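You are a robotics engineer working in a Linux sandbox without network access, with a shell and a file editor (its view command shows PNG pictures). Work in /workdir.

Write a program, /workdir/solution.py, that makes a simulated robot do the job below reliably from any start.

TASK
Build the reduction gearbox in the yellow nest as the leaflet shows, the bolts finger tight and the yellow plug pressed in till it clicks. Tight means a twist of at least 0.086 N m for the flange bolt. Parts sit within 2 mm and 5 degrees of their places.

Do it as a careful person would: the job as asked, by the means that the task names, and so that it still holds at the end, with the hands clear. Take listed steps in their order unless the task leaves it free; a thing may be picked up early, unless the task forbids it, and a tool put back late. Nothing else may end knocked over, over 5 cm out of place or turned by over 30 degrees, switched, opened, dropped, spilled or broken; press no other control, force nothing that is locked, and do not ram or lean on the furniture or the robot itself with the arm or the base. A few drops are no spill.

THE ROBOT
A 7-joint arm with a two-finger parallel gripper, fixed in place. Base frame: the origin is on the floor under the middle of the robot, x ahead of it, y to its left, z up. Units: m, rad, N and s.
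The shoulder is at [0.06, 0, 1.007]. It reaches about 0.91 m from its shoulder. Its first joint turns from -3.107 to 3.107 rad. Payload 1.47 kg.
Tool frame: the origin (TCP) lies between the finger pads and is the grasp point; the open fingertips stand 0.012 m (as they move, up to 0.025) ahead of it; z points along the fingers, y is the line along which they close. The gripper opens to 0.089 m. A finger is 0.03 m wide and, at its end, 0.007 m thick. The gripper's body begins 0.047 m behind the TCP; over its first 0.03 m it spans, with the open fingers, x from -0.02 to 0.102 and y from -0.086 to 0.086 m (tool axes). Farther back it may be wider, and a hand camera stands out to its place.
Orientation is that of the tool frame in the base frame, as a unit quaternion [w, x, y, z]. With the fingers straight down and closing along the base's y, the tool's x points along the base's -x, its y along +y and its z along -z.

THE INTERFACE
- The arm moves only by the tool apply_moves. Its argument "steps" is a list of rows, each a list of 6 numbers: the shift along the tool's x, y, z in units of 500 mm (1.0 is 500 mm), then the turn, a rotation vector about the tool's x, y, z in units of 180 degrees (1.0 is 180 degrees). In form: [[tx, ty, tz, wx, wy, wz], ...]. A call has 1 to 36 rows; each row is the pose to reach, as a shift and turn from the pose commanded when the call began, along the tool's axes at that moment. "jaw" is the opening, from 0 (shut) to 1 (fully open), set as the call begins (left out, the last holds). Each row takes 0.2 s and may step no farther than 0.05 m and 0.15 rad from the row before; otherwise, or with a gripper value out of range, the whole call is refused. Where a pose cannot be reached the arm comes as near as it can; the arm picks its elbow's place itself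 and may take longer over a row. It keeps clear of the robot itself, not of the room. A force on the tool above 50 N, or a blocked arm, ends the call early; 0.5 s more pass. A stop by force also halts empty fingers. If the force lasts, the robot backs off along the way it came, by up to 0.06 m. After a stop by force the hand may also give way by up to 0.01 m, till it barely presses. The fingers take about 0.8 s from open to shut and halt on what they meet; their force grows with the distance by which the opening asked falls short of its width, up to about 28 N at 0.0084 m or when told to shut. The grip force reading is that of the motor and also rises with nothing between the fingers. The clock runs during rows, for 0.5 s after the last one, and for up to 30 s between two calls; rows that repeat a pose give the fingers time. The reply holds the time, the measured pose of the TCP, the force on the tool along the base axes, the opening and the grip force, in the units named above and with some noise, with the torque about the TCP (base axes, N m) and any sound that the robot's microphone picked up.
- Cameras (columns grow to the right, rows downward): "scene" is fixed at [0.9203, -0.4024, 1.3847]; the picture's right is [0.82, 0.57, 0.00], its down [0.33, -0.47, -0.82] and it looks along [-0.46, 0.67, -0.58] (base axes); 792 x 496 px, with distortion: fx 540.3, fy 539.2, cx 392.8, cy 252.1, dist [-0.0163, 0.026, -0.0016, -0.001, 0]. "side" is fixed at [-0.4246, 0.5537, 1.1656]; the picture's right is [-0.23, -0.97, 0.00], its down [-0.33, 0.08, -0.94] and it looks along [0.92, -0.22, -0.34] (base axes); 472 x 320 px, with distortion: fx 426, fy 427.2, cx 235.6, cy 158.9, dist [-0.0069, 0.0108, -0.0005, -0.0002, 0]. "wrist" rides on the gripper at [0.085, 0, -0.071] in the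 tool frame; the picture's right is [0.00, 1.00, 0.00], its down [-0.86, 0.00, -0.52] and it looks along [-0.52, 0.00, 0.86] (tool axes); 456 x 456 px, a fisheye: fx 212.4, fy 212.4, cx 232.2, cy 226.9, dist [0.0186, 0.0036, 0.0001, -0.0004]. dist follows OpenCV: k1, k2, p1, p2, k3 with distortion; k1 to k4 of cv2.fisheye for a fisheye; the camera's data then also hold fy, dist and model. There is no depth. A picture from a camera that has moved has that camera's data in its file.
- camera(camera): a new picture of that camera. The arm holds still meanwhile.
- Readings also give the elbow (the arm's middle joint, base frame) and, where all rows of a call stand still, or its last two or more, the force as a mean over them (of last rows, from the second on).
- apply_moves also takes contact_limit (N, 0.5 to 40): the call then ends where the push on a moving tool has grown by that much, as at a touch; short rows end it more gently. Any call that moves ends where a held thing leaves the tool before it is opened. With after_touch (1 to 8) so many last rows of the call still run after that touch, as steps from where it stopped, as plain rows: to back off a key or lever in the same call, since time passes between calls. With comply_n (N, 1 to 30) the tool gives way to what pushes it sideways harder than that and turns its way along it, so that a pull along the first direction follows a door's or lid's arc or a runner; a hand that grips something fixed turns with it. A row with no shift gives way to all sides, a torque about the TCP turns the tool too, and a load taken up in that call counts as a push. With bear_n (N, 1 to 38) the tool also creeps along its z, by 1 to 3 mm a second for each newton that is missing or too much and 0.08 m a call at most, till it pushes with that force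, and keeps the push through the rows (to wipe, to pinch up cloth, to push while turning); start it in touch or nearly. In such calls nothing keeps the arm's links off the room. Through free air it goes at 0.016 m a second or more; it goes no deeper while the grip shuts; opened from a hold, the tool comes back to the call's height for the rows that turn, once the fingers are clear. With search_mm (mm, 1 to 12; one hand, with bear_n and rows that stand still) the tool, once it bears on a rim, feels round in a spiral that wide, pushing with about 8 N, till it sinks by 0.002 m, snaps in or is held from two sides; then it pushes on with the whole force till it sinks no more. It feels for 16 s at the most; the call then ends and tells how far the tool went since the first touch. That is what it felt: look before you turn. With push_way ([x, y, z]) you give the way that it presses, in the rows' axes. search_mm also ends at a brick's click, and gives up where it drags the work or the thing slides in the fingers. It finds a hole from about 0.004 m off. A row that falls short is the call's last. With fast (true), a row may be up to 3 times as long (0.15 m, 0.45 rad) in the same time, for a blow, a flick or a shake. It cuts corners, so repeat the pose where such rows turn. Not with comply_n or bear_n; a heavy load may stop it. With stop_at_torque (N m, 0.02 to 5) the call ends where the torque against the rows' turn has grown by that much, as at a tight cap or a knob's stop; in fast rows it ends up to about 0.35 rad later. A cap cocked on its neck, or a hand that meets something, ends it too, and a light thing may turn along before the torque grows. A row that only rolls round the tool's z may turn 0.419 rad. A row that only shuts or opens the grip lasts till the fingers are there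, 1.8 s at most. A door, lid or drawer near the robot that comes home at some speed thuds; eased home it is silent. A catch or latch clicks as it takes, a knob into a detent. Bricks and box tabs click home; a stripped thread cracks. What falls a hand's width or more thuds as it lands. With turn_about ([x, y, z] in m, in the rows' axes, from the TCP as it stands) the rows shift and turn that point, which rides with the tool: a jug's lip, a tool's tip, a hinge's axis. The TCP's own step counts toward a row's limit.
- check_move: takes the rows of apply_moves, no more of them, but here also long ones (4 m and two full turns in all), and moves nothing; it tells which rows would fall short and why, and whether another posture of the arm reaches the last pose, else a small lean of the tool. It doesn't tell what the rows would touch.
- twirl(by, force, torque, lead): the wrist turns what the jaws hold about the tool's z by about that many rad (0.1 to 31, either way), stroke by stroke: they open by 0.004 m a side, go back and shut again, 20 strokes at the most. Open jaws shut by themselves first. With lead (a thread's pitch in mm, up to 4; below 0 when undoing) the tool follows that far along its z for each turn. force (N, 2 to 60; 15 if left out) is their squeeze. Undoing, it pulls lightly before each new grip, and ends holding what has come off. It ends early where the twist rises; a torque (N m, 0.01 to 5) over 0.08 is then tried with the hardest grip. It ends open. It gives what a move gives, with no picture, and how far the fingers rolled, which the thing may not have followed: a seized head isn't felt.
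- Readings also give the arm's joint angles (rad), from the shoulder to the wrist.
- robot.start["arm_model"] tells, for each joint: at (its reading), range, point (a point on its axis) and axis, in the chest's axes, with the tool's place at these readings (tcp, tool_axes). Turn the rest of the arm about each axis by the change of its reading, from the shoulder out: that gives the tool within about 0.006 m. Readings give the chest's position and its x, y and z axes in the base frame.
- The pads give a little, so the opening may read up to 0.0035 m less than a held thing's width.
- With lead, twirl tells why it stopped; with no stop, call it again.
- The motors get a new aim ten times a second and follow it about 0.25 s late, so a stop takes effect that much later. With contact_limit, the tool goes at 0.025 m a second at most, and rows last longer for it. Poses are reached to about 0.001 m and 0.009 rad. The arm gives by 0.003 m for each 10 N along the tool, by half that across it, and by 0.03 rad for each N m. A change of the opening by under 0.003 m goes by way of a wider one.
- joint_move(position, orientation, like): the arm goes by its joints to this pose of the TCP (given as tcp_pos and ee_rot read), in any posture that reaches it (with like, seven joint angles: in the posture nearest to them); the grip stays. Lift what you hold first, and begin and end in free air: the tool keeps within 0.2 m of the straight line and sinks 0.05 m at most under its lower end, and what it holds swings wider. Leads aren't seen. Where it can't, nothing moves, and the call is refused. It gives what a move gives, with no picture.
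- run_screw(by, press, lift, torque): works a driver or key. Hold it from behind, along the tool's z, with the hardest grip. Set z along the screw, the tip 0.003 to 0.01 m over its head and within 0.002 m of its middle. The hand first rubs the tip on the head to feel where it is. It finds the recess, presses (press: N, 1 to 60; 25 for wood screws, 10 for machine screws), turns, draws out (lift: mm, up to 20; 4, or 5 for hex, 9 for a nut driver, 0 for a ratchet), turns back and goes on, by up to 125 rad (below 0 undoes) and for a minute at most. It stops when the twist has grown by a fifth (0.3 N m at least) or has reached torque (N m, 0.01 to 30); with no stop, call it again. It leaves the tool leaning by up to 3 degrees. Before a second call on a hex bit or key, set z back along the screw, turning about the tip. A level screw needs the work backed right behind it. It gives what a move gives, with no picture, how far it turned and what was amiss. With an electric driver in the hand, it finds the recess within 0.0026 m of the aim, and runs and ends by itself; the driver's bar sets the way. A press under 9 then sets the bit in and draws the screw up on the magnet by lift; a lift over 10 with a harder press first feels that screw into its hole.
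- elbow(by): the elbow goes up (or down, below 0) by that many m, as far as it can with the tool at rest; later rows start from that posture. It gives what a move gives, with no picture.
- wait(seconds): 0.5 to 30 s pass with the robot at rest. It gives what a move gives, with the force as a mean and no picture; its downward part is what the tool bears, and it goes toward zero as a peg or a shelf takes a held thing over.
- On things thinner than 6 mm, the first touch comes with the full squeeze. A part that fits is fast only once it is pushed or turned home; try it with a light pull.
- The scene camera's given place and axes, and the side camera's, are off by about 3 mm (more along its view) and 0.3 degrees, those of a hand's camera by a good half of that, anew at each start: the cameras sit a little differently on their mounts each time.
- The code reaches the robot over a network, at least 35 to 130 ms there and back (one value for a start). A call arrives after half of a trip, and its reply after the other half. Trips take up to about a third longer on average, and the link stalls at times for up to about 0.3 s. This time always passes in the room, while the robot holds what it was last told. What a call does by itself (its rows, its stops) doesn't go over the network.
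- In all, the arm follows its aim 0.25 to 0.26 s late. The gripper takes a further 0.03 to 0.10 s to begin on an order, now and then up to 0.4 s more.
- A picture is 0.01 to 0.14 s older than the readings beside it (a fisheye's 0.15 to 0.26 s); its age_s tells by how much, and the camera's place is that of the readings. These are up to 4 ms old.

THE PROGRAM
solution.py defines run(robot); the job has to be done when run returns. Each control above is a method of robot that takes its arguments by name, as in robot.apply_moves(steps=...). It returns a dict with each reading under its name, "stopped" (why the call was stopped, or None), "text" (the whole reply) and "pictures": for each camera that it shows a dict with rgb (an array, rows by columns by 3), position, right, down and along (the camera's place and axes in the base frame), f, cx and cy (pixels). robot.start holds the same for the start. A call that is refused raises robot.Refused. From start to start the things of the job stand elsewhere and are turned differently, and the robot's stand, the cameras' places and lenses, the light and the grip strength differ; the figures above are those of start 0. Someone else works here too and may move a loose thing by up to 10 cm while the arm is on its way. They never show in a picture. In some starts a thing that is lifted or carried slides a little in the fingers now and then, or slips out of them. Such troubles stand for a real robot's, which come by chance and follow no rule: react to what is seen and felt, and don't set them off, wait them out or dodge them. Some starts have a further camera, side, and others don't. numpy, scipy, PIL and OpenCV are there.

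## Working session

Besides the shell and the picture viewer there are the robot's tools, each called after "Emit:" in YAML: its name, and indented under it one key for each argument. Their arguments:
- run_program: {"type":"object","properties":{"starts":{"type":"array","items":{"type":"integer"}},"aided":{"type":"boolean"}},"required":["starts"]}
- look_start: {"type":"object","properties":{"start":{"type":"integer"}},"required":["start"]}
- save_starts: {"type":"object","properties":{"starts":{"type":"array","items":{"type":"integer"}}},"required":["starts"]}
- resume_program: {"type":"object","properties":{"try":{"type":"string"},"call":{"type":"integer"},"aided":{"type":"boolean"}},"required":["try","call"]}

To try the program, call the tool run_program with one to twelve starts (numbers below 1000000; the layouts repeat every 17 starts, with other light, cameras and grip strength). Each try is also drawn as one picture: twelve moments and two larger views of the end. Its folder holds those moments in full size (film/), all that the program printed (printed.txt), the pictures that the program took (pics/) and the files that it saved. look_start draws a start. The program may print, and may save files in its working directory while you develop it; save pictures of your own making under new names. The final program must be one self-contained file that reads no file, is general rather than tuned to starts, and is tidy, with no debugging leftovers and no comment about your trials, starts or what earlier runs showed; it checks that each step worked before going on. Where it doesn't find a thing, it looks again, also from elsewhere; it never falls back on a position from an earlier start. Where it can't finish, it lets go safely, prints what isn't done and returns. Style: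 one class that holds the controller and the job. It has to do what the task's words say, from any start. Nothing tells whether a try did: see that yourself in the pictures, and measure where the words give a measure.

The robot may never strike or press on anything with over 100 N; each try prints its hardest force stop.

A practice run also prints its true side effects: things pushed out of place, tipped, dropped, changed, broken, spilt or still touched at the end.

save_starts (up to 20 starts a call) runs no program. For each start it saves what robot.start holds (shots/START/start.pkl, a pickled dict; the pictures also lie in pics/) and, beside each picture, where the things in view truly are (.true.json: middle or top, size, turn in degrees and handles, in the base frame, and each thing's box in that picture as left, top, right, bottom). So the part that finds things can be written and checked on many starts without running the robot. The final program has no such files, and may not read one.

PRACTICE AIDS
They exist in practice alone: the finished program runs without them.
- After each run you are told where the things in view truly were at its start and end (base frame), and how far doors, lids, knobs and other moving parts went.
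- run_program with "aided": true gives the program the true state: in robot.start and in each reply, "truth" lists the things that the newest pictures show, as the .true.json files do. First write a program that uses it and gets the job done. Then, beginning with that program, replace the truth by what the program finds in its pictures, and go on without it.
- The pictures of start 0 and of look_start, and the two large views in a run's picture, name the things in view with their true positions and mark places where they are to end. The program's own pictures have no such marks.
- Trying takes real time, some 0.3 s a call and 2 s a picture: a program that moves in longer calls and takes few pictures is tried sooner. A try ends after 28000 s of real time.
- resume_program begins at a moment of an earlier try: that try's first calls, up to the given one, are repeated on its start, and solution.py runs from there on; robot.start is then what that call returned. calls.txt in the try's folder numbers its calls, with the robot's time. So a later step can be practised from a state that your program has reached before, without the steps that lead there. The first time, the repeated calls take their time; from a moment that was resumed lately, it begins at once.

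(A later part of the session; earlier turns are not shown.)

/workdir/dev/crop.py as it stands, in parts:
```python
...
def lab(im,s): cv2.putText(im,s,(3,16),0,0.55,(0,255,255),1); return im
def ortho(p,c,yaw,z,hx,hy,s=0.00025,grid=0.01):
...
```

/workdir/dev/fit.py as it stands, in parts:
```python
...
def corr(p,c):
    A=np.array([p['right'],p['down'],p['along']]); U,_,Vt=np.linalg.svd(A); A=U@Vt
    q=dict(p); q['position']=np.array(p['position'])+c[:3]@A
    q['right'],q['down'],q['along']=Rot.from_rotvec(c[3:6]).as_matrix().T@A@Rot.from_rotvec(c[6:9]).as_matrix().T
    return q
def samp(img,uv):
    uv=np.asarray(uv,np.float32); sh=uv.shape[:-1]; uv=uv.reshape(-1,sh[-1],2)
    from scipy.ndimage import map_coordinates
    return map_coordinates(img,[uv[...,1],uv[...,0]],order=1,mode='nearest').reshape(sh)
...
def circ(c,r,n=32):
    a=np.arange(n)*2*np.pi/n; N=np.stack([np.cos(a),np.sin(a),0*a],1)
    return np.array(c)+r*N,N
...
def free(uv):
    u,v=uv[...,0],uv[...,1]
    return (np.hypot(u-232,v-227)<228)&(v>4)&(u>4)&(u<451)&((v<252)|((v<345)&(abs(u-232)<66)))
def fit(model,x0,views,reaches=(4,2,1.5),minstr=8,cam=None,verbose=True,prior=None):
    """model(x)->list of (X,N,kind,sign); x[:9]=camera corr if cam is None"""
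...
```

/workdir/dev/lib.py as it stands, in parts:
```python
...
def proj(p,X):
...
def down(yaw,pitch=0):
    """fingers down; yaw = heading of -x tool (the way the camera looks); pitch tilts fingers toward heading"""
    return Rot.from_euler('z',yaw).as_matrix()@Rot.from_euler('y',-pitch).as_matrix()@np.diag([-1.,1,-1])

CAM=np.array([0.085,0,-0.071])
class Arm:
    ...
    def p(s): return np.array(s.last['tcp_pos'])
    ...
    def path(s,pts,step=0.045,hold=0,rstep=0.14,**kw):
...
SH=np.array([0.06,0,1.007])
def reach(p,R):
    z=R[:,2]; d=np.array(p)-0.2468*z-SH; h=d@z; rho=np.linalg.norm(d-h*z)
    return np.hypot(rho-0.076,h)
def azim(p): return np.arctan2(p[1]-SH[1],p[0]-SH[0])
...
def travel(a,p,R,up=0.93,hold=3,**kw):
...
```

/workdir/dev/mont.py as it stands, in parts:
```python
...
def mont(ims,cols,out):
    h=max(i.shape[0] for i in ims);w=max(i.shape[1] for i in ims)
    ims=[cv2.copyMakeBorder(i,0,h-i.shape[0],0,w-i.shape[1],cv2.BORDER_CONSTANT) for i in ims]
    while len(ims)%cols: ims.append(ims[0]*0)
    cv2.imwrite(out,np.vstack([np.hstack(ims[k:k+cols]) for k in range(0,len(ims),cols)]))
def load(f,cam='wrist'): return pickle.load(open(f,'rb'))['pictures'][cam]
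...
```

View /workdir/v/m.png

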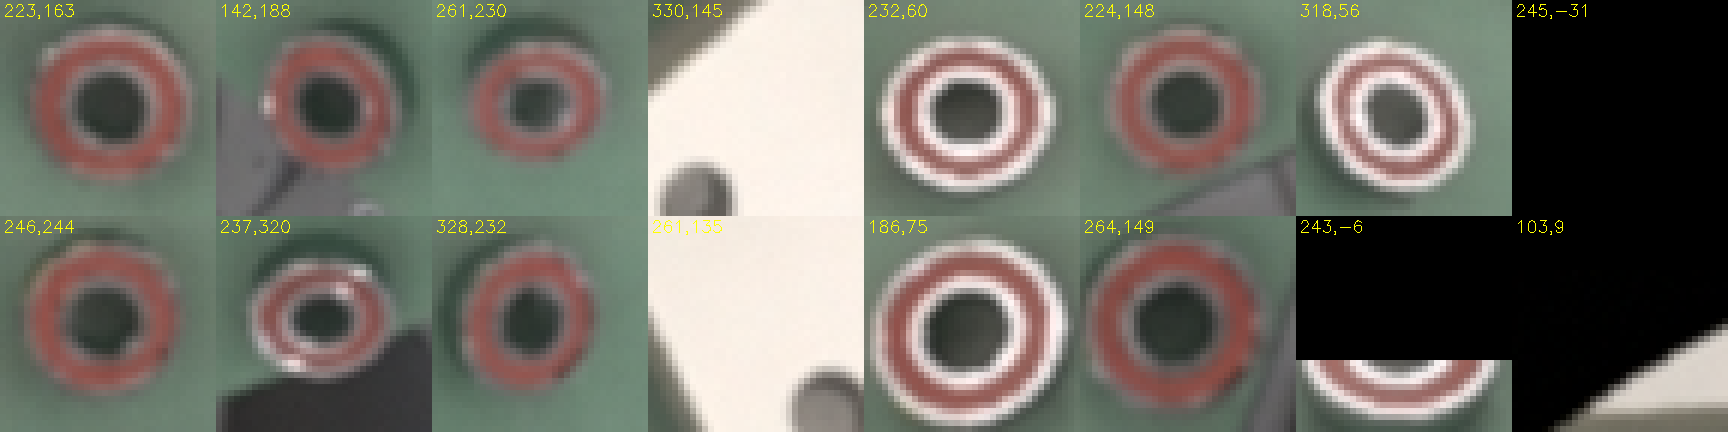

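```bash
cd /workdir; cat > dev/t2.py <<'E'
import sys; sys.path.insert(0,'/workdir/dev')
from fit import *
np.set_printoptions(suppress=True,precision=2,linewidth=150)
def ring(p,c,z,r=0.010):
    """centre of the red ring on plane z as seen in p -> pixel of the centre"""
    c=np.array([*c[:2],z]); a=np.arange(32)*np.pi/16; N=np.stack([np.cos(a),np.sin(a),0*a],1); t=np.linspace(-0.0045,0.0045,19)
    f=p['rgb'].astype(np.float32); red=f[...,0]-0.5*(f[...,1]+f[...,2])
    for _ in range(4):
        uv=proj(p,c+N[:,None]*(r+t)[None,:,None])
        if free(uv).mean()<1: return None
        pr=samp(red,uv); top=pr.max(1,keepdims=True)
        if np.percentile(top,10)<15: return None
        w=np.clip(pr-0.45*top,0,None); d=(w*t).sum(1)/(w.sum(1)+1e-9)
        s=np.linalg.lstsq(np.c_[N[:,:2],np.ones(32)],d,rcond=None)[0]; c[:2]+=s[:2]
    return proj(p,c),s[2]
def calib(V,B,free_=np.ones(9),verbose=True):
    obs=[(i,j,*m) for i,p in enumerate(V) for j,b in enumerate(B) if (m:=ring(p,b,0.7415)) is not None]
    def res(x):
        Q=[corr(p,x[:9]*free_) for p in V]
        return np.concatenate([proj(Q[i],[*x[10+2*j:12+2*j],x[9]])-m for i,j,m,_ in obs]+[x[:9]/0.03])
    s=least_squares(res,np.r_[np.zeros(9),0.7415,B.ravel()],loss='cauchy',f_scale=0.2,x_scale=1e-3)
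    r=s.fun[:-9]; sg=np.median(abs(r))*1.5
    print(len(obs),'rms',r.std().round(3),'sig',sg.round(3),'r',np.mean([o[3] for o in obs])*1e3,'\n',s.x[:10]*1e3,'\n',np.sqrt(np.diag(np.linalg.pinv(s.jac.T@s.jac)))[:10]*sg*1e3,'\n',(s.x[10:]-B.ravel())*1e3)
    return s.x
if __name__=='__main__':
  B=np.array([[0.664,0.051],[0.433,0.327],[0.46,0.194],[0.697,0.335],[0.55,0.218],[0.592,0.14]])
  V1=[load(f'runs/003_start0/C{k}.pkl') for k in range(9)]; V2=[load(f'runs/005_start0/B{k}.pkl') for k in range(8)]
  for V in (V1,V2,V1+V2): calib(V,B)
  calib(V2,B,np.r_[np.ones(6),np.zeros(3)]);calib(V2,B,np.r_[np.zeros(6),np.ones(3)])
E
python3 dev/t2.py
```

```text
32 rms 0.146 sig 0.115 r -0.23147822615378294 
 [  0.2   -0.12  -0.92  -0.32   1.97   0.66  -0.2   -0.53  -0.43 740.6 ] 
 [0.18 0.31 0.36 0.98 0.99 1.17 1.54 1.14 1.35 0.42] 
 [0.29 0.32 0.78 0.82 0.76 0.82 0.05 0.26 0.74 1.09 0.33 0.56]
36 rms 0.09 sig 0.077 r -0.1988646276425836 
 [  0.19   0.19  -1.05   0.54   1.7    1.3    1.63  -1.68  -0.56 740.8 ] 
 [0.09 0.12 0.11 0.42 0.45 0.43 0.4  0.51 0.57 0.14] 
 [0.22 1.13 0.95 1.49 1.17 1.39 0.6  0.64 1.11 1.39 0.59 1.02]
68 rms 0.124 sig 0.108 r -0.21421220341255978 
 [  0.2    0.19  -1.05   0.5    1.69   1.16   1.2   -1.67  -0.25 740.84] 
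 [0.09 0.14 0.14 0.46 0.46 0.5  0.38 0.49 0.6  0.16] 
 [0.28 1.07 1.01 1.19 1.15 1.29 0.46 0.54 1.07 1.33 0.59 0.96]
36 rms 0.106 sig 0.092 r -0.1988646276425836 
 [  0.27   0.25  -1.02   0.84   0.98   1.8   -0.    -0.     0.   740.75] 
 [0.11 0.16 0.14 0.63 0.43 0.4  2.75 2.75 2.75 0.16] 
 [-0.18  0.79  0.63  1.11  0.8   1.06  0.06  0.15  0.77  1.03  0.22  0.64]
36 rms 0.616 sig 0.31 r -0.1988646276425836 
 [  0.     0.     0.     0.     0.     0.    -2.35   1.63   4.52 739.24] 
 [9.29 9.29 9.29 9.29 9.29 9.29 2.97 4.37 1.84 0.63] 
 [ 0.35  0.49 -0.47  1.16 -0.19  0.1  -0.96  0.13 -0.11  0.73  0.04  0.33]
```

```bash
cd /workdir; cat > dev/t3.py <<'E'
import sys; sys.path.insert(0,'/workdir/dev')
from fit import *; from crop import *
np.set_printoptions(suppress=True,precision=2,linewidth=170)
def mk(c,yaw,spec):
    ca,sa=np.cos(yaw),np.sin(yaw)
    def model(x):
        M=[]
        for k,(_,_,_,_,kind,sg) in enumerate(spec):
            u,v,z,r=x[9+4*k:13+4*k]
            M.append((*circ([c[0]+ca*u-sa*v,c[1]+sa*u+ca*v,z],r),kind,sg))
        return M
    return model,np.r_[np.zeros(9),np.array([s[:4] for s in spec]).ravel()/1e3]
def run(V,c,yaw,spec,ia,ib,im):
    m,x0=mk(c,np.radians(yaw),spec)
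    pr=lambda x:np.r_[x[:3]/0.005,x[3:6]/0.01,x[6:9]/0.003,(x[11]-spec[0][2]/1e3)/0.0002]
    x,sd,_=fit(m,x0,V,reaches=(5,4,3,2,1.5,1.5),prior=pr)
    print(x[:9]*1e3); P=x[9:].reshape(-1,4)*1e3
    d=P[ib,:2].mean(0)-P[ia,:2]; a=np.arctan2(d[1],d[0]); Rm=np.array([[np.cos(a),np.sin(a)],[-np.sin(a),np.cos(a)]])
    P[:,:2]=(P[:,:2]-P[im,:2])@Rm.T; print(np.c_[P,sd[9:].reshape(-1,4)*1e3])
V=[load(f'runs/004_start12/case{k}.pkl') for k in range(5)]
spec=[(-67.5,-1,756,4,'gray',1),(68,28,756,4,'gray',1),(68,-31,756,4,'gray',1),(19,38,756,6,'gray',1),(-28,-37,756,6,'gray',1),(-35,-1,750,14,'gray',0),(2,-1,750,14,'gray',0),(39,-1,750,14,'gray',0)]
run(V,(0.09,0.449),-54,spec,0,[1,2],6)
V=[load(f'runs/004_start10/cov{k}.pkl') for k in range(7)]
spec=[(-37.5,-3,784,7.5,'gray',1),(0,-3,784,9,'gray',1),(38,-3,784,7.5,'gray',1),(-70,-3,784,4.5,'gray',1),(69,27,784,4.5,'gray',1),(69,-34,784,4.5,'gray',1),(-70,-3,784,10,'gray',-1),(69,27,784,10,'gray',-1),(69,-34,784,10,'gray',-1)]
run(V,(0.244,0.343),-35,spec,3,[4,5],1)
E
python3 dev/t3.py
```

```text
n 1194 mad px 0.133 curves 38
[-1.33 -0.72 -0.51 -1.76 -0.69  5.56 -1.45 -1.77  3.61]
[[-69.7   -0.02 754.69   3.91   0.1    0.08   0.3    0.01]
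 [ 67.62  29.86 754.89   3.92   0.11   0.08   0.31   0.02]
 [ 67.78 -29.89 754.72   3.85   0.1    0.09   0.31   0.02]
 [ 17.93  39.79 754.84   6.08   0.06   0.06   0.3    0.02]
 [-29.86 -35.88 754.64   6.11   0.06   0.07   0.3    0.02]
 [-37.26  -0.01 750.56  14.18   0.06   0.06   0.3    0.02]
 [  0.     0.   750.65  14.22   0.04   0.05   0.3    0.03]
 [ 37.27  -0.01 750.7   14.16   0.07   0.06   0.3    0.03]]
n 1711 mad px 0.167 curves 54
[ 0.6  -1.75  1.11 -5.72 -7.81  6.24 -1.61 -1.16  2.5 ]
[[-37.57  -0.01 784.01   7.2    0.04   0.05   0.05   0.02]
 [  0.     0.   784.09   8.97   0.04   0.03   0.06   0.02]
 [ 37.54   0.05 784.13   7.2    0.04   0.06   0.07   0.02]
 [-70.16   0.02 783.96   4.33   0.05   0.08   0.06   0.03]
 [ 68.13  30.11 784.15   4.23   0.05   0.09   0.07   0.02]
 [ 68.   -30.07 784.29   4.49   0.06   0.08   0.07   0.01]
 [-70.09  -0.01 784.04   9.55   0.04   0.08   0.06   0.02]
 [ 68.06  30.11 784.25   9.58   0.06   0.09   0.07   0.03]
 [ 68.04 -30.1  784.28   9.45   0.06   0.08   0.07   0.02]]
```

```bash
cd /workdir; cat > dev/t4.py <<'E'
import sys; sys.path.insert(0,'/workdir/dev')
from crop import *
np.set_printoptions(suppress=True,precision=3,linewidth=170)
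def rough(p,z=0.742,s=0.004):
    X,Y=np.meshgrid(np.arange(-0.9,1.0,s),np.arange(-0.95,0.95,s))
    P=np.stack([X,Y,0*X+z],-1); uv=proj(p,P).astype(np.float32)
    ok=((P-p['position'])@p['along']>0.45*np.linalg.norm(P-p['position'],axis=-1))
    im=cv2.remap(p['rgb'],uv[...,0],uv[...,1],cv2.INTER_LINEAR).astype(np.float32)*ok[...,None]
    r,g,b=np.moveaxis(im,-1,0)
    green=((g>1.12*r)&(g>1.02*b)&(g>30)).astype(np.uint8)
    green=cv2.morphologyEx(green,cv2.MORPH_OPEN,np.ones((5,5)))
    yel=((r>1.9*b)&(g>1.6*b)&(r>0.95*g)&(r>60)).astype(np.uint8)
    yel=cv2.morphologyEx(yel,cv2.MORPH_OPEN,np.ones((3,3)))
    best=None
    for c in cv2.findContours(yel,cv2.RETR_EXTERNAL,cv2.CHAIN_APPROX_SIMPLE)[0]:
        (x,y),(w,h),ang=cv2.minAreaRect(c)
        if w<h: w,h,ang=h,w,ang+90
        m=np.zeros_like(yel);cv2.drawContours(m,[c],-1,1,15);cv2.drawContours(m,[c],-1,0,-1)
        sc=abs(w*s-0.214)+abs(h*s-0.142)+0.1*(1-green[m>0].mean())
        if best is None or sc<best[0]: best=(sc,X[0,0]+x*s,Y[0,0]+y*s,w*s,h*s,ang)
    return best
if __name__=='__main__':
  ims=[]
  for i in range(17):
    d=pickle.load(open(f'shots/{i}/start.pkl','rb'));P=d['pictures']
    b=rough(P['scene']); print(i,np.array(b),[np.array(rough(P[k]) or [0])[:3] for k in ('side','wrist')])
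    c=np.array(b[1:3]);y=np.radians(b[5])
    if np.array([-np.sin(y),np.cos(y)])@c<0:y+=np.pi
    ims.append(lab(ortho(P['scene'],c,y,0.73,.55,.4,0.003,0.1),str(i)))
  mont(ims,5,'v/m.png')
E
python3 dev/t4.py
```

```text
0 [  0.069   0.547   0.363   0.229   0.147 135.   ] [array([0.094, 0.54 , 0.367]), array([0.07 , 0.543, 0.365])]
1 [  0.043   0.373   0.409   0.218   0.147 135.   ] [array([0.081, 0.37 , 0.402]), array([0.059, 0.374, 0.4  ])]
2 [  0.068   0.437   0.405   0.223   0.153 135.   ] [array([0.138, 0.455, 0.37 ]), array([0.039, 0.44 , 0.398])]
3 [  0.086   0.396   0.502   0.222   0.173 135.909] [array([0.151, 0.398, 0.502]), array([0.08 , 0.4  , 0.496])]
4 [  0.054   0.297   0.401   0.218   0.153 135.   ] [array([0.082, 0.306, 0.392]), array([0.051, 0.3  , 0.4  ])]
5 [  0.035   0.369   0.401   0.218   0.147 135.   ] [array([0.069, 0.363, 0.413]), array([0.044, 0.371, 0.401])]
6 [  0.04    0.373   0.319   0.221   0.144 135.   ] [array([0.158, 0.355, 0.35 ]), array([0.085, 0.379, 0.339])]
7 [  0.086   0.437   0.379   0.226   0.173 135.   ] [array([0.106, 0.419, 0.399]), array([0.036, 0.439, 0.401])]
8 [  0.049   0.365   0.411   0.215   0.144 135.   ] [array([0.102, 0.377, 0.393]), array([0.031, 0.371, 0.397])]
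9 [ 0.035  0.494  0.068  0.212  0.14  90.   ] [array([0.074, 0.498, 0.062]), array([0.036, 0.494, 0.068])]
10 [  0.044   0.371   0.393   0.215   0.144 135.   ] [array([0.129, 0.379, 0.431]), array([0.059, 0.369, 0.403])]
11 [ 0.033  0.5    0.16   0.22   0.144 90.   ] [array([0.07 , 0.488, 0.16 ]), array([0.056, 0.492, 0.164])]
12 [  0.043   0.341   0.361   0.218   0.141 135.   ] [array([0.1  , 0.32 , 0.384]), array([0.045, 0.332, 0.368])]
13 [  0.078   0.451   0.327   0.218   0.175 135.   ] [array([ 0.151, -0.06 ,  0.91 ]), array([0.081, 0.453, 0.341])]
14 [  0.058   0.336   0.35    0.221   0.153 135.   ] [array([0.087, 0.321, 0.382]), array([0.037, 0.339, 0.365])]
15 [  0.033   0.31    0.396   0.215   0.141 135.   ] [array([0.071, 0.304, 0.392]), array([0.056, 0.297, 0.403])]
16 [  0.069   0.43    0.318   0.218   0.178 135.   ] [array([0.115, 0.421, 0.33 ]), array([0.081, 0.428, 0.319])]
```

View /workdir/v/m.png

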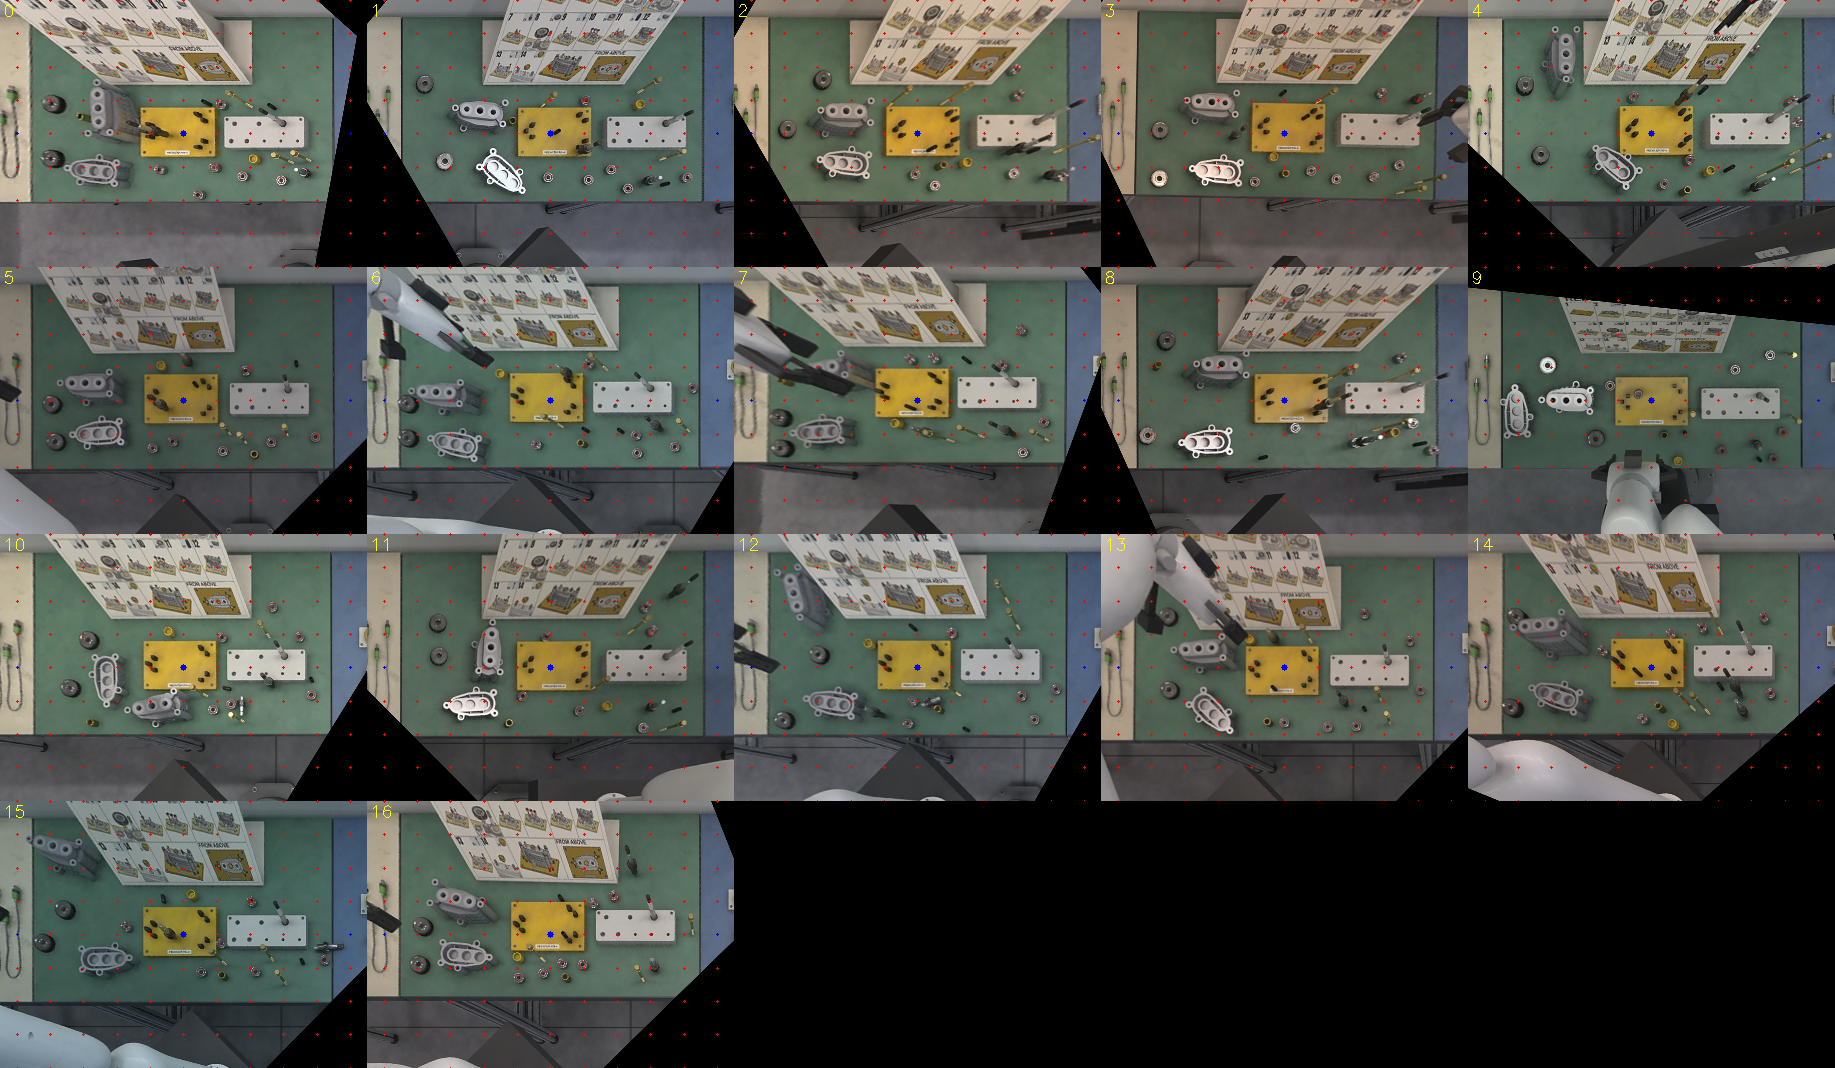

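```bash
cd /workdir; cat > solution.py <<'E'
import sys,time,os
sys.path.insert(0,'/workdir/dev')
from lib import *
from t4 import rough
SURVEY=[(-0.42,-0.05,0.28,30,0),(-0.2,-0.17,0.23,30,0),(0.02,-0.17,0.27,30,0),(0.25,0.0,0.24,20,10),
        (0.36,0.06,0.27,-90,-15),(0.13,0.03,0.23,-90,0),(-0.12,0.03,0.27,-90,-15),(-0.33,0.06,0.23,-90,0),
        (-0.25,0.0,0.27,160,10),(0.0,-0.17,0.23,150,0),(0.22,-0.17,0.27,150,0),(0.44,-0.05,0.24,150,0)]
def run(robot):
    a=Arm(robot); t0=time.time()
    b=rough(robot.start['pictures']['scene']); c=np.array(b[1:3]);y=np.radians(b[5])
    if np.array([-np.sin(y),np.cos(y)])@c<0:y+=np.pi
    U=np.array([np.cos(y),np.sin(y)]);V=np.array([-np.sin(y),np.cos(y)])
    views=[]
    for u,v,h,hd,pit in SURVEY:
        cam=np.array([*(c+u*U+v*V),0.73+h])
        for _ in range(60):
            yaw=y+np.radians(hd)
            for _ in range(2):
                R=down(yaw,np.radians(pit)); p=cam-R@CAM
                rel=(yaw-azim(p))%(2*np.pi); yaw=azim(p)+np.clip(rel,0.45,2*np.pi-0.45)
            R=down(yaw,np.radians(pit)); p=cam-R@CAM
            if reach(p,R)<0.625: break
            d=p-SH; cam[:2]-=0.01*d[:2]/np.linalg.norm(d[:2])
        travel(a,p,R,0,hold=4)
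        pic=a.pic('wrist'); pic['tcp']=a.p; pic['quat']=a.last['ee_rot']; pic['joints']=a.last['joint angles']; pic['cmd']=(a.cp,a.cR); views.append(pic)
    pickle.dump(dict(views=views,c=c,yaw=y),open('survey.pkl','wb'))
    print(round(time.time()-t0),a.last['clock'])
E
```

```text
(no output)
```

Emit:
run_program:
  starts: [0,1,2,3,4,5,6,7,8]
  aided: true

```text
start 0: the program ran to its end; ended at 36 s after 24 calls; force stops 0; side effects: none; picture: runs/006_start0/film.png
truly, at the start (base frame, m): lower reducer case middle [0.308, 0.446, 0.743], turned -51.0 degrees; reducer cover middle [0.47, 0.515, 0.757], turned -133.0 degrees; sealed ball bearing middle [0.664, 0.051, 0.736], turned -94.0 degrees; sealed ball bearing middle [0.433, 0.327, 0.736], turned -47.0 degrees; sealed ball bearing middle [0.46, 0.194, 0.736], turned 135.0 degrees; sealed ball bearing middle [0.697, 0.335, 0.736], turned -40.0 degrees; sealed ball bearing middle [0.55, 0.218, 0.736], turned -82.0 degrees; sealed ball bearing middle [0.592, 0.14, 0.736], turned -161.0 degrees; splined input shaft middle [0.529, 0.369, 0.786], turned -107.0 degrees; short layshaft middle [0.731, 0.011, 0.759], turned -51.0 degrees; plain drive shaft middle [0.788, 0.155, 0.784], turned -45.0 degrees; reducer gear middle [0.232, 0.575, 0.736], turned 27.0 degrees; reducer gear middle [0.349, 0.687, 0.736], turned -135.0 degrees; brass spacer tube middle [0.387, 0.592, 0.739], turned 121.0 degrees; black dowel middle [0.67, 0.366, 0.741], turned -121.0 degrees; black dowel middle [0.798, 0.223, 0.741], turned -2.0 degrees
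truly, at the end (base frame, m): lower reducer case middle [0.308, 0.446, 0.743], turned -51.0 degrees; reducer cover middle [0.47, 0.515, 0.757], turned -133.0 degrees; sealed ball bearing middle [0.664, 0.051, 0.736], turned -94.0 degrees; sealed ball bearing middle [0.433, 0.327, 0.736], turned -47.0 degrees; sealed ball bearing middle [0.46, 0.194, 0.736], turned 135.0 degrees; sealed ball bearing middle [0.697, 0.335, 0.736], turned -40.0 degrees; sealed ball bearing middle [0.55, 0.218, 0.736], turned -82.0 degrees; sealed ball bearing middle [0.592, 0.14, 0.736], turned -161.0 degrees; splined input shaft middle [0.529, 0.369, 0.786], turned -107.0 degrees; short layshaft middle [0.731, 0.011, 0.759], turned -51.0 degrees; plain drive shaft middle [0.788, 0.155, 0.784], turned -45.0 degrees; reducer gear middle [0.232, 0.575, 0.736], turned 27.0 degrees; reducer gear middle [0.349, 0.687, 0.736], turned -135.0 degrees; brass spacer tube middle [0.387, 0.592, 0.739], turned 121.0 degrees; black dowel middle [0.67, 0.366, 0.741], turned -121.0 degrees; black dowel middle [0.798, 0.223, 0.741], turned -2.0 degrees
SHORT clock: 13.2
tcp_pos: [0.7655, 0.128, 0.9121]
ee_rot: [0.033, 0.428, 0.903, -0.012]
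wrist_force: [0.2, 0.6, 0.0]
ft_torque: [0.01, 0.03, -0.02]
width: 0.089
gripper_force: 0.1
joint angles: [0.269, 1.178, -0.351, 0.391, 0.265, 1.552, -2.121]
elbow: [0.3434, 0.0594, 1.0758]
out of reach, approached as far as the arm can: row 4 (row 4: the arm is stretched; short by 0.003 m and 0.07 rad)
joints allow a turn about the tool's z of: [5.236, -1.047]
chest position: [0.0001, -0.0, 1.007]
chest axes: [[1.0, 0.0, 0.0], [0.0, 1.0, 0.0], [0.0, 0.0, 1.0]]
46 35.4

start 1: the program ran to its end; ended at 35 s after 24 calls; force stops 0; side effects: none; picture: runs/006_start1/film.png
truly, at the start (base frame, m): lower reducer case middle [0.17, 0.419, 0.743], turned 94.0 degrees; reducer cover middle [0.238, 0.601, 0.757], turned -52.0 degrees; sealed ball bearing middle [0.413, 0.205, 0.736], turned -10.0 degrees; sealed ball bearing middle [0.408, 0.13, 0.736], turned 82.0 degrees; sealed ball bearing middle [0.555, 0.028, 0.736], turned -58.0 degrees; sealed ball bearing middle [0.265, 0.32, 0.736], turned -59.0 degrees; sealed ball bearing middle [0.344, 0.23, 0.736], turned -75.0 degrees; sealed ball bearing middle [0.505, 0.402, 0.736], turned 4.0 degrees; splined input shaft middle [0.377, 0.309, 0.786], turned 31.0 degrees; short layshaft middle [0.46, 0.107, 0.759], turned -84.0 degrees; plain drive shaft middle [0.611, 0.191, 0.784], turned -45.0 degrees; reducer gear middle [0.084, 0.57, 0.736], turned -10.0 degrees; reducer gear middle [0.204, 0.774, 0.736], turned -154.0 degrees; brass spacer tube middle [0.306, 0.514, 0.739], turned 133.0 degrees; black dowel middle [0.37, 0.398, 0.753], turned -166.0 degrees; black dowel middle [0.494, 0.061, 0.741], turned -144.0 degrees
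truly, at the end (base frame, m): lower reducer case middle [0.17, 0.419, 0.743], turned 94.0 degrees; reducer cover middle [0.238, 0.601, 0.757], turned -52.0 degrees; sealed ball bearing middle [0.413, 0.205, 0.736], turned -10.0 degrees; sealed ball bearing middle [0.408, 0.13, 0.736], turned 82.0 degrees; sealed ball bearing middle [0.555, 0.028, 0.736], turned -58.0 degrees; sealed ball bearing middle [0.265, 0.32, 0.736], turned -59.0 degrees; sealed ball bearing middle [0.344, 0.23, 0.736], turned -75.0 degrees; sealed ball bearing middle [0.505, 0.402, 0.736], turned 4.0 degrees; splined input shaft middle [0.377, 0.309, 0.786], turned 31.0 degrees; short layshaft middle [0.46, 0.107, 0.759], turned -84.0 degrees; plain drive shaft middle [0.611, 0.191, 0.784], turned -45.0 degrees; reducer gear middle [0.084, 0.57, 0.736], turned -10.0 degrees; reducer gear middle [0.204, 0.774, 0.736], turned -154.0 degrees; brass spacer tube middle [0.306, 0.514, 0.739], turned 133.0 degrees; black dowel middle [0.37, 0.398, 0.753], turned -166.0 degrees; black dowel middle [0.494, 0.061, 0.741], turned -144.0 degrees
SHORT clock: 24.2
tcp_pos: [0.2476, 0.4878, 0.9084]
ee_rot: [-0.047, 0.917, 0.38, 0.108]
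wrist_force: [0.0, 0.6, -0.1]
ft_torque: [0.0, 0.02, 0.03]
width: 0.0889
gripper_force: 0.0
joint angles: [3.056, -0.759, -1.599, 2.077, -1.063, 1.082, 1.145]
elbow: [0.2668, 0.0362, 1.2196]
out of reach, approached as far as the arm can: row 1 (row 1: joint 1 at its end (1 is at the shoulder); short by 0.018 m and 0.017 rad)
joints allow a turn about the tool's z of: [1.92, -4.189]
chest position: [0.0002, -0.0001, 1.0069]
chest axes: [[1.0, -0.0001, 0.0], [0.0001, 1.0, 0.0], [0.0, 0.0, 1.0]]
SHORT clock: 25.1
tcp_pos: [0.2473, 0.4879, 0.9084]
ee_rot: [-0.046, 0.917, 0.38, 0.108]
wrist_force: [0.2, -1.1, -0.3]
ft_torque: [-0.03, 0.01, 0.03]
width: 0.0889
gripper_force: 0.0
joint angles: [3.056, -0.757, -1.599, 2.077, -1.061, 1.082, 1.143]
elbow: [0.2663, 0.0361, 1.2192]
out of reach, approached as far as the arm can: row 1 (row 1: joint 1 at its end (1 is at the shoulder); short by 0.014 m and 0.14 rad)
joints allow a turn about the tool's z of: [1.92, -4.189]
chest position: [0.0002, -0.0001, 1.0069]
chest axes: [[1.0, 0.0, 0.0], [0.0, 1.0, 0.0], [0.0, 0.0, 1.0]]
44 35.3

start 2: the program ran to its end; ended at 34 s after 24 calls; force stops 0; side effects: none; picture: runs/006_start2/film.png
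truly, at the start (base frame, m): lower reducer case middle [0.201, 0.505, 0.743], turned -52.0 degrees; reducer cover middle [0.281, 0.605, 0.757], turned -47.0 degrees; sealed ball bearing middle [0.355, 0.262, 0.736], turned -129.0 degrees; sealed ball bearing middle [0.338, 0.327, 0.736], turned -19.0 degrees; sealed ball bearing middle [0.768, 0.337, 0.736], turned 16.0 degrees; sealed ball bearing middle [0.644, 0.014, 0.736], turned 53.0 degrees; sealed ball bearing middle [0.723, 0.277, 0.736], turned -29.0 degrees; sealed ball bearing middle [0.546, 0.123, 0.736], turned -67.0 degrees; splined input shaft middle [0.577, 0.178, 0.774], turned -160.0 degrees; short layshaft middle [0.607, 0.05, 0.759], turned 115.0 degrees; plain drive shaft middle [0.682, 0.191, 0.784], turned -45.0 degrees; reducer gear middle [0.344, 0.718, 0.736], turned 105.0 degrees; reducer gear middle [0.167, 0.688, 0.736], turned 169.0 degrees; brass spacer tube middle [0.41, 0.291, 0.739], turned 79.0 degrees; black dowel middle [0.636, 0.129, 0.741], turned -118.0 degrees; black dowel middle [0.411, 0.351, 0.753], turned -83.0 degrees
truly, at the end (base frame, m): lower reducer case middle [0.201, 0.505, 0.743], turned -52.0 degrees; reducer cover middle [0.281, 0.605, 0.757], turned -47.0 degrees; sealed ball bearing middle [0.355, 0.262, 0.736], turned -129.0 degrees; sealed ball bearing middle [0.338, 0.327, 0.736], turned -19.0 degrees; sealed ball bearing middle [0.768, 0.337, 0.736], turned 16.0 degrees; sealed ball bearing middle [0.644, 0.014, 0.736], turned 53.0 degrees; sealed ball bearing middle [0.723, 0.277, 0.736], turned -29.0 degrees; sealed ball bearing middle [0.546, 0.123, 0.736], turned -67.0 degrees; splined input shaft middle [0.577, 0.178, 0.774], turned -160.0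 degrees; short layshaft middle [0.607, 0.05, 0.759], turned 115.0 degrees; plain drive shaft middle [0.682, 0.191, 0.784], turned -45.0 degrees; reducer gear middle [0.344, 0.718, 0.736], turned 105.0 degrees; reducer gear middle [0.167, 0.688, 0.736], turned 169.0 degrees; brass spacer tube middle [0.41, 0.291, 0.739], turned 79.0 degrees; black dowel middle [0.636, 0.129, 0.741], turned -118.0 degrees; black dowel middle [0.411, 0.351, 0.753], turned -83.0 degrees
SHORT clock: 23.3
tcp_pos: [0.3033, 0.4929, 0.9071]
ee_rot: [-0.044, 0.918, 0.38, 0.101]
wrist_force: [-0.5, -0.2, -0.1]
ft_torque: [-0.04, -0.07, -0.01]
width: 0.0888
gripper_force: 0.0
joint angles: [3.061, -0.951, -1.585, 1.953, -1.187, 1.227, 1.07]
elbow: [0.3027, 0.0347, 1.1748]
out of reach, approached as far as the arm can: row 1 (row 1: joint 1 at its end (1 is at the shoulder); short by 0.007 m and 0.017 rad)
joints allow a turn about the tool's z of: [1.92, -4.014]
chest position: [-0.0002, 0.0, 1.0068]
chest axes: [[1.0, -0.0001, 0.0001], [0.0001, 1.0, -0.0001], [-0.0001, 0.0001, 1.0]]
SHORT clock: 24.1
tcp_pos: [0.3041, 0.4924, 0.9072]
ee_rot: [-0.042, 0.918, 0.38, 0.101]
wrist_force: [0.7, -0.3, -0.4]
ft_torque: [-0.03, -0.01, -0.03]
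width: 0.0888
gripper_force: 0.0
joint angles: [3.061, -0.949, -1.587, 1.951, -1.185, 1.23, 1.068]
elbow: [0.3005, 0.032, 1.1792]
out of reach, approached as far as the arm can: row 1 (row 1: joint 1 at its end (1 is at the shoulder); short by 0.013 m and 0.122 rad)
joints allow a turn about the tool's z of: [1.92, -4.014]
chest position: [-0.0001, -0.0001, 1.0068]
chest axes: [[1.0, 0.0, 0.0], [0.0, 1.0, 0.0], [0.0, 0.0, 1.0]]
43 34.0

start 3: the program ran to its end; ended at 37 s after 24 calls; force stops 0; side effects: none; picture: runs/006_start3/film.png
truly, at the start (base frame, m): lower reducer case middle [0.159, 0.568, 0.743], turned -49.0 degrees; reducer cover middle [0.27, 0.719, 0.757], turned -48.0 degrees; sealed ball bearing middle [0.368, 0.368, 0.736], turned 138.0 degrees; sealed ball bearing middle [0.68, 0.389, 0.736], turned 133.0 degrees; sealed ball bearing middle [0.225, 0.461, 0.736], turned -95.0 degrees; sealed ball bearing middle [0.405, 0.299, 0.736], turned -30.0 degrees; sealed ball bearing middle [0.491, 0.226, 0.736], turned -114.0 degrees; sealed ball bearing middle [0.569, 0.199, 0.736], turned -9.0 degrees; splined input shaft middle [0.267, 0.603, 0.774], turned -172.0 degrees; short layshaft middle [0.73, 0.308, 0.759], turned 23.0 degrees; plain drive shaft middle [0.646, 0.297, 0.784], turned -45.0 degrees; reducer gear middle [0.13, 0.767, 0.736], turned -59.0 degrees; reducer gear middle [0.028, 0.665, 0.736], turned -141.0 degrees; brass spacer tube middle [0.305, 0.417, 0.739], turned 52.0 degrees; black dowel middle [0.468, 0.593, 0.741], turned -123.0 degrees; black dowel middle [0.456, 0.497, 0.753], turned 80.0 degrees
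truly, at the end (base frame, m): lower reducer case middle [0.159, 0.568, 0.743], turned -49.0 degrees; reducer cover middle [0.27, 0.719, 0.757], turned -48.0 degrees; sealed ball bearing middle [0.368, 0.368, 0.736], turned 138.0 degrees; sealed ball bearing middle [0.68, 0.389, 0.736], turned 133.0 degrees; sealed ball bearing middle [0.225, 0.461, 0.736], turned -95.0 degrees; sealed ball bearing middle [0.405, 0.299, 0.736], turned -30.0 degrees; sealed ball bearing middle [0.491, 0.226, 0.736], turned -114.0 degrees; sealed ball bearing middle [0.569, 0.199, 0.736], turned -9.0 degrees; splined input shaft middle [0.267, 0.603, 0.774], turned -172.0 degrees; short layshaft middle [0.73, 0.308, 0.759], turned 23.0 degrees; plain drive shaft middle [0.646, 0.297, 0.784], turned -45.0 degrees; reducer gear middle [0.13, 0.767, 0.736], turned -59.0 degrees; reducer gear middle [0.028, 0.665, 0.736], turned -141.0 degrees; brass spacer tube middle [0.305, 0.417, 0.739], turned 52.0 degrees; black dowel middle [0.468, 0.593, 0.741], turned -123.0 degrees; black dowel middle [0.456, 0.497, 0.753], turned 80.0 degrees
48 36.5

start 4: the program ran to its end; ended at 36 s after 24 calls; force stops 0; side effects: none; picture: runs/006_start4/film.png
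truly, at the start (base frame, m): lower reducer case middle [0.133, 0.422, 0.743], turned -85.0 degrees; reducer cover middle [0.223, 0.733, 0.757], turned 45.0 degrees; sealed ball bearing middle [0.328, 0.521, 0.736], turned 75.0 degrees; sealed ball bearing middle [0.311, 0.27, 0.736], turned 67.0 degrees; sealed ball bearing middle [0.207, 0.273, 0.736], turned -25.0 degrees; sealed ball bearing middle [0.613, 0.125, 0.736], turned -149.0 degrees; sealed ball bearing middle [0.649, 0.178, 0.736], turned 104.0 degrees; sealed ball bearing middle [0.679, 0.366, 0.736], turned 110.0 degrees; splined input shaft middle [0.386, 0.415, 0.786], turned -168.0 degrees; short layshaft middle [0.379, 0.081, 0.759], turned 63.0 degrees; plain drive shaft middle [0.54, 0.191, 0.784], turned -45.0 degrees; reducer gear middle [0.126, 0.773, 0.736], turned -116.0 degrees; reducer gear middle [0.011, 0.593, 0.736], turned 37.0 degrees; brass spacer tube middle [0.235, 0.215, 0.739], turned 4.0 degrees; black dowel middle [0.373, 0.17, 0.741], turned 45.0 degrees; black dowel middle [0.484, 0.388, 0.741], turned 143.0 degrees
truly, at the end (base frame, m): lower reducer case middle [0.133, 0.422, 0.743], turned -85.0 degrees; reducer cover middle [0.223, 0.733, 0.757], turned 45.0 degrees; sealed ball bearing middle [0.328, 0.521, 0.736], turned 75.0 degrees; sealed ball bearing middle [0.311, 0.27, 0.736], turned 67.0 degrees; sealed ball bearing middle [0.207, 0.273, 0.736], turned -25.0 degrees; sealed ball bearing middle [0.613, 0.125, 0.736], turned -149.0 degrees; sealed ball bearing middle [0.649, 0.178, 0.736], turned 104.0 degrees; sealed ball bearing middle [0.679, 0.366, 0.736], turned 110.0 degrees; splined input shaft middle [0.386, 0.415, 0.786], turned -168.0 degrees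; short layshaft middle [0.379, 0.081, 0.759], turned 63.0 degrees; plain drive shaft middle [0.54, 0.191, 0.784], turned -45.0 degrees; reducer gear middle [0.126, 0.773, 0.736], turned -116.0 degrees; reducer gear middle [0.011, 0.593, 0.736], turned 37.0 degrees; brass spacer tube middle [0.235, 0.215, 0.739], turned 4.0 degrees; black dowel middle [0.373, 0.17, 0.741], turned 45.0 degrees; black dowel middle [0.484, 0.388, 0.741], turned 143.0 degrees
44 36.4

start 5: the program ran to its end; ended at 37 s after 24 calls; force stops 0; side effects: none; picture: runs/006_start5/film.png
truly, at the start (base frame, m): lower reducer case middle [0.131, 0.497, 0.743], turned -41.0 degrees; reducer cover middle [0.216, 0.597, 0.757], turned -45.0 degrees; sealed ball bearing middle [0.211, 0.358, 0.736], turned 105.0 degrees; sealed ball bearing middle [0.266, 0.33, 0.736], turned 96.0 degrees; sealed ball bearing middle [0.566, 0.325, 0.736], turned -70.0 degrees; sealed ball bearing middle [0.572, 0.041, 0.736], turned -12.0 degrees; sealed ball bearing middle [0.47, 0.122, 0.736], turned 130.0 degrees; sealed ball bearing middle [0.351, 0.205, 0.736], turned -20.0 degrees; splined input shaft middle [0.322, 0.404, 0.786], turned 175.0 degrees; short layshaft middle [0.465, 0.459, 0.759], turned 61.0 degrees; plain drive shaft middle [0.611, 0.191, 0.784], turned -45.0 degrees; reducer gear middle [0.022, 0.576, 0.736], turned 131.0 degrees; reducer gear middle [0.092, 0.662, 0.736], turned -177.0 degrees; brass spacer tube middle [0.409, 0.131, 0.739], turned -135.0 degrees; black dowel middle [0.432, 0.392, 0.753], turned 92.0 degrees; black dowel middle [0.686, 0.233, 0.741], turned 120.0 degrees
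truly, at the end (base frame, m): lower reducer case middle [0.131, 0.497, 0.743], turned -41.0 degrees; reducer cover middle [0.216, 0.597, 0.757], turned -45.0 degrees; sealed ball bearing middle [0.211, 0.358, 0.736], turned 105.0 degrees; sealed ball bearing middle [0.266, 0.33, 0.736], turned 96.0 degrees; sealed ball bearing middle [0.566, 0.325, 0.736], turned -70.0 degrees; sealed ball bearing middle [0.572, 0.041, 0.736], turned -12.0 degrees; sealed ball bearing middle [0.47, 0.122, 0.736], turned 130.0 degrees; sealed ball bearing middle [0.351, 0.205, 0.736], turned -20.0 degrees; splined input shaft middle [0.322, 0.404, 0.786], turned 175.0 degrees; short layshaft middle [0.465, 0.459, 0.759], turned 61.0 degrees; plain drive shaft middle [0.611, 0.191, 0.784], turned -45.0 degrees; reducer gear middle [0.022, 0.576, 0.736], turned 131.0 degrees; reducer gear middle [0.092, 0.662, 0.736], turned -177.0 degrees; brass spacer tube middle [0.409, 0.131, 0.739], turned -135.0 degrees; black dowel middle [0.432, 0.392, 0.753], turned 92.0 degrees; black dowel middle [0.686, 0.233, 0.741], turned 120.0 degrees
48 36.4

start 6: the program ran to its end; ended at 36 s after 24 calls; force stops 0; side effects: none; picture: runs/006_start6/film.png
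truly, at the start (base frame, m): lower reducer case middle [0.091, 0.415, 0.743], turned -58.0 degrees; reducer cover middle [0.173, 0.525, 0.757], turned -48.0 degrees; sealed ball bearing middle [0.253, 0.254, 0.736], turned 57.0 degrees; sealed ball bearing middle [0.539, -0.043, 0.736], turned -99.0 degrees; sealed ball bearing middle [0.482, 0.063, 0.736], turned 160.0 degrees; sealed ball bearing middle [0.533, 0.313, 0.736], turned 43.0 degrees; sealed ball bearing middle [0.447, 0.023, 0.736], turned -78.0 degrees; sealed ball bearing middle [0.699, 0.043, 0.736], turned 102.0 degrees; splined input shaft middle [0.546, 0.024, 0.774], turned 7.0 degrees; short layshaft middle [0.471, 0.318, 0.771], turned -43.0 degrees; plain drive shaft middle [0.611, 0.12, 0.784], turned -45.0 degrees; reducer gear middle [-0.005, 0.541, 0.736], turned -26.0 degrees; reducer gear middle [0.067, 0.613, 0.736], turned 117.0 degrees; brass spacer tube middle [0.351, 0.158, 0.739], turned -114.0 degrees; black dowel middle [0.388, 0.179, 0.741], turned 147.0 degrees; black dowel middle [0.459, 0.104, 0.741], turned 133.0 degrees
truly, at the end (base frame, m): lower reducer case middle [0.091, 0.415, 0.743], turned -58.0 degrees; reducer cover middle [0.173, 0.525, 0.757], turned -48.0 degrees; sealed ball bearing middle [0.253, 0.254, 0.736], turned 57.0 degrees; sealed ball bearing middle [0.539, -0.043, 0.736], turned -99.0 degrees; sealed ball bearing middle [0.482, 0.063, 0.736], turned 160.0 degrees; sealed ball bearing middle [0.533, 0.313, 0.736], turned 43.0 degrees; sealed ball bearing middle [0.447, 0.023, 0.736], turned -78.0 degrees; sealed ball bearing middle [0.699, 0.043, 0.736], turned 102.0 degrees; splined input shaft middle [0.546, 0.024, 0.774], turned 7.0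 degrees; short layshaft middle [0.471, 0.318, 0.771], turned -43.0 degrees; plain drive shaft middle [0.611, 0.12, 0.784], turned -45.0 degrees; reducer gear middle [-0.005, 0.541, 0.736], turned -26.0 degrees; reducer gear middle [0.067, 0.613, 0.736], turned 117.0 degrees; brass spacer tube middle [0.351, 0.158, 0.739], turned -114.0 degrees; black dowel middle [0.388, 0.179, 0.741], turned 147.0 degrees; black dowel middle [0.459, 0.104, 0.741], turned 133.0 degrees
48 36.2

start 7: the program ran to its end; ended at 37 s after 24 calls; force stops 0; side effects: none; picture: runs/006_start7/film.png
truly, at the start (base frame, m): lower reducer case middle [0.178, 0.499, 0.743], turned -41.0 degrees; reducer cover middle [0.329, 0.578, 0.757], turned -34.0 degrees; sealed ball bearing middle [0.51, 0.479, 0.736], turned 167.0 degrees; sealed ball bearing middle [0.562, 0.431, 0.736], turned -14.0 degrees; sealed ball bearing middle [0.553, 0.043, 0.736], turned 148.0 degrees; sealed ball bearing middle [0.692, 0.271, 0.736], turned -70.0 degrees; sealed ball bearing middle [0.806, 0.308, 0.736], turned -103.0 degrees; sealed ball bearing middle [0.66, 0.063, 0.736], turned -17.0 degrees; splined input shaft middle [0.571, 0.102, 0.774], turned -98.0 degrees; short layshaft middle [0.397, 0.277, 0.759], turned -88.0 degrees; plain drive shaft middle [0.682, 0.191, 0.784], turned -45.0 degrees; reducer gear middle [0.111, 0.631, 0.736], turned -19.0 degrees; reducer gear middle [0.051, 0.562, 0.736], turned -104.0 degrees; brass spacer tube middle [0.199, 0.695, 0.739], turned 99.0 degrees; black dowel middle [0.416, 0.358, 0.753], turned 150.0 degrees; black dowel middle [0.627, 0.355, 0.741], turned 120.0 degrees
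truly, at the end (base frame, m): lower reducer case middle [0.178, 0.499, 0.743], turned -41.0 degrees; reducer cover middle [0.329, 0.578, 0.757], turned -34.0 degrees; sealed ball bearing middle [0.51, 0.479, 0.736], turned 167.0 degrees; sealed ball bearing middle [0.562, 0.431, 0.736], turned -14.0 degrees; sealed ball bearing middle [0.553, 0.043, 0.736], turned 148.0 degrees; sealed ball bearing middle [0.692, 0.271, 0.736], turned -70.0 degrees; sealed ball bearing middle [0.806, 0.308, 0.736], turned -103.0 degrees; sealed ball bearing middle [0.66, 0.063, 0.736], turned -17.0 degrees; splined input shaft middle [0.571, 0.102, 0.774], turned -98.0 degrees; short layshaft middle [0.397, 0.277, 0.759], turned -88.0 degrees; plain drive shaft middle [0.682, 0.191, 0.784], turned -45.0 degrees; reducer gear middle [0.111, 0.631, 0.736], turned -19.0 degrees; reducer gear middle [0.051, 0.562, 0.736], turned -104.0 degrees; brass spacer tube middle [0.199, 0.695, 0.739], turned 99.0 degrees; black dowel middle [0.416, 0.358, 0.753], turned 150.0 degrees; black dowel middle [0.627, 0.355, 0.741], turned 120.0 degrees
46 36.7

start 8: the program ran to its end; ended at 37 s after 24 calls; force stops 0; side effects: none; picture: runs/006_start8/film.png
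truly, at the start (base frame, m): lower reducer case middle [0.094, 0.496, 0.743], turned -43.0 degrees; reducer cover middle [0.258, 0.625, 0.757], turned -46.0 degrees; sealed ball bearing middle [0.319, 0.331, 0.736], turned -47.0 degrees; sealed ball bearing middle [0.574, 0.095, 0.736], turned -109.0 degrees; sealed ball bearing middle [0.416, 0.172, 0.736], turned -73.0 degrees; sealed ball bearing middle [0.558, 0.336, 0.736], turned 88.0 degrees; sealed ball bearing middle [0.691, 0.255, 0.736], turned -151.0 degrees; sealed ball bearing middle [0.562, -0.005, 0.736], turned -51.0 degrees; splined input shaft middle [0.392, 0.335, 0.786], turned 131.0 degrees; short layshaft middle [0.406, 0.178, 0.771], turned -3.0 degrees; plain drive shaft middle [0.611, 0.191, 0.784], turned -45.0 degrees; reducer gear middle [-0.004, 0.625, 0.736], turned -72.0 degrees; reducer gear middle [0.236, 0.783, 0.736], turned 71.0 degrees; brass spacer tube middle [0.163, 0.751, 0.739], turned 101.0 degrees; black dowel middle [0.19, 0.337, 0.741], turned 179.0 degrees; black dowel middle [0.546, 0.037, 0.741], turned 72.0 degrees
truly, at the end (base frame, m): lower reducer case middle [0.094, 0.496, 0.743], turned -43.0 degrees; reducer cover middle [0.258, 0.625, 0.757], turned -46.0 degrees; sealed ball bearing middle [0.319, 0.331, 0.736], turned -47.0 degrees; sealed ball bearing middle [0.574, 0.095, 0.736], turned -109.0 degrees; sealed ball bearing middle [0.416, 0.172, 0.736], turned -73.0 degrees; sealed ball bearing middle [0.558, 0.336, 0.736], turned 88.0 degrees; sealed ball bearing middle [0.691, 0.255, 0.736], turned -151.0 degrees; sealed ball bearing middle [0.562, -0.005, 0.736], turned -51.0 degrees; splined input shaft middle [0.392, 0.335, 0.786], turned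 131.0 degrees; short layshaft middle [0.406, 0.178, 0.771], turned -3.0 degrees; plain drive shaft middle [0.611, 0.191, 0.784], turned -45.0 degrees; reducer gear middle [-0.004, 0.625, 0.736], turned -72.0 degrees; reducer gear middle [0.236, 0.783, 0.736], turned 71.0 degrees; brass spacer tube middle [0.163, 0.751, 0.739], turned 101.0 degrees; black dowel middle [0.19, 0.337, 0.741], turned 179.0 degrees; black dowel middle [0.546, 0.037, 0.741], turned 72.0 degrees
49 36.9
```

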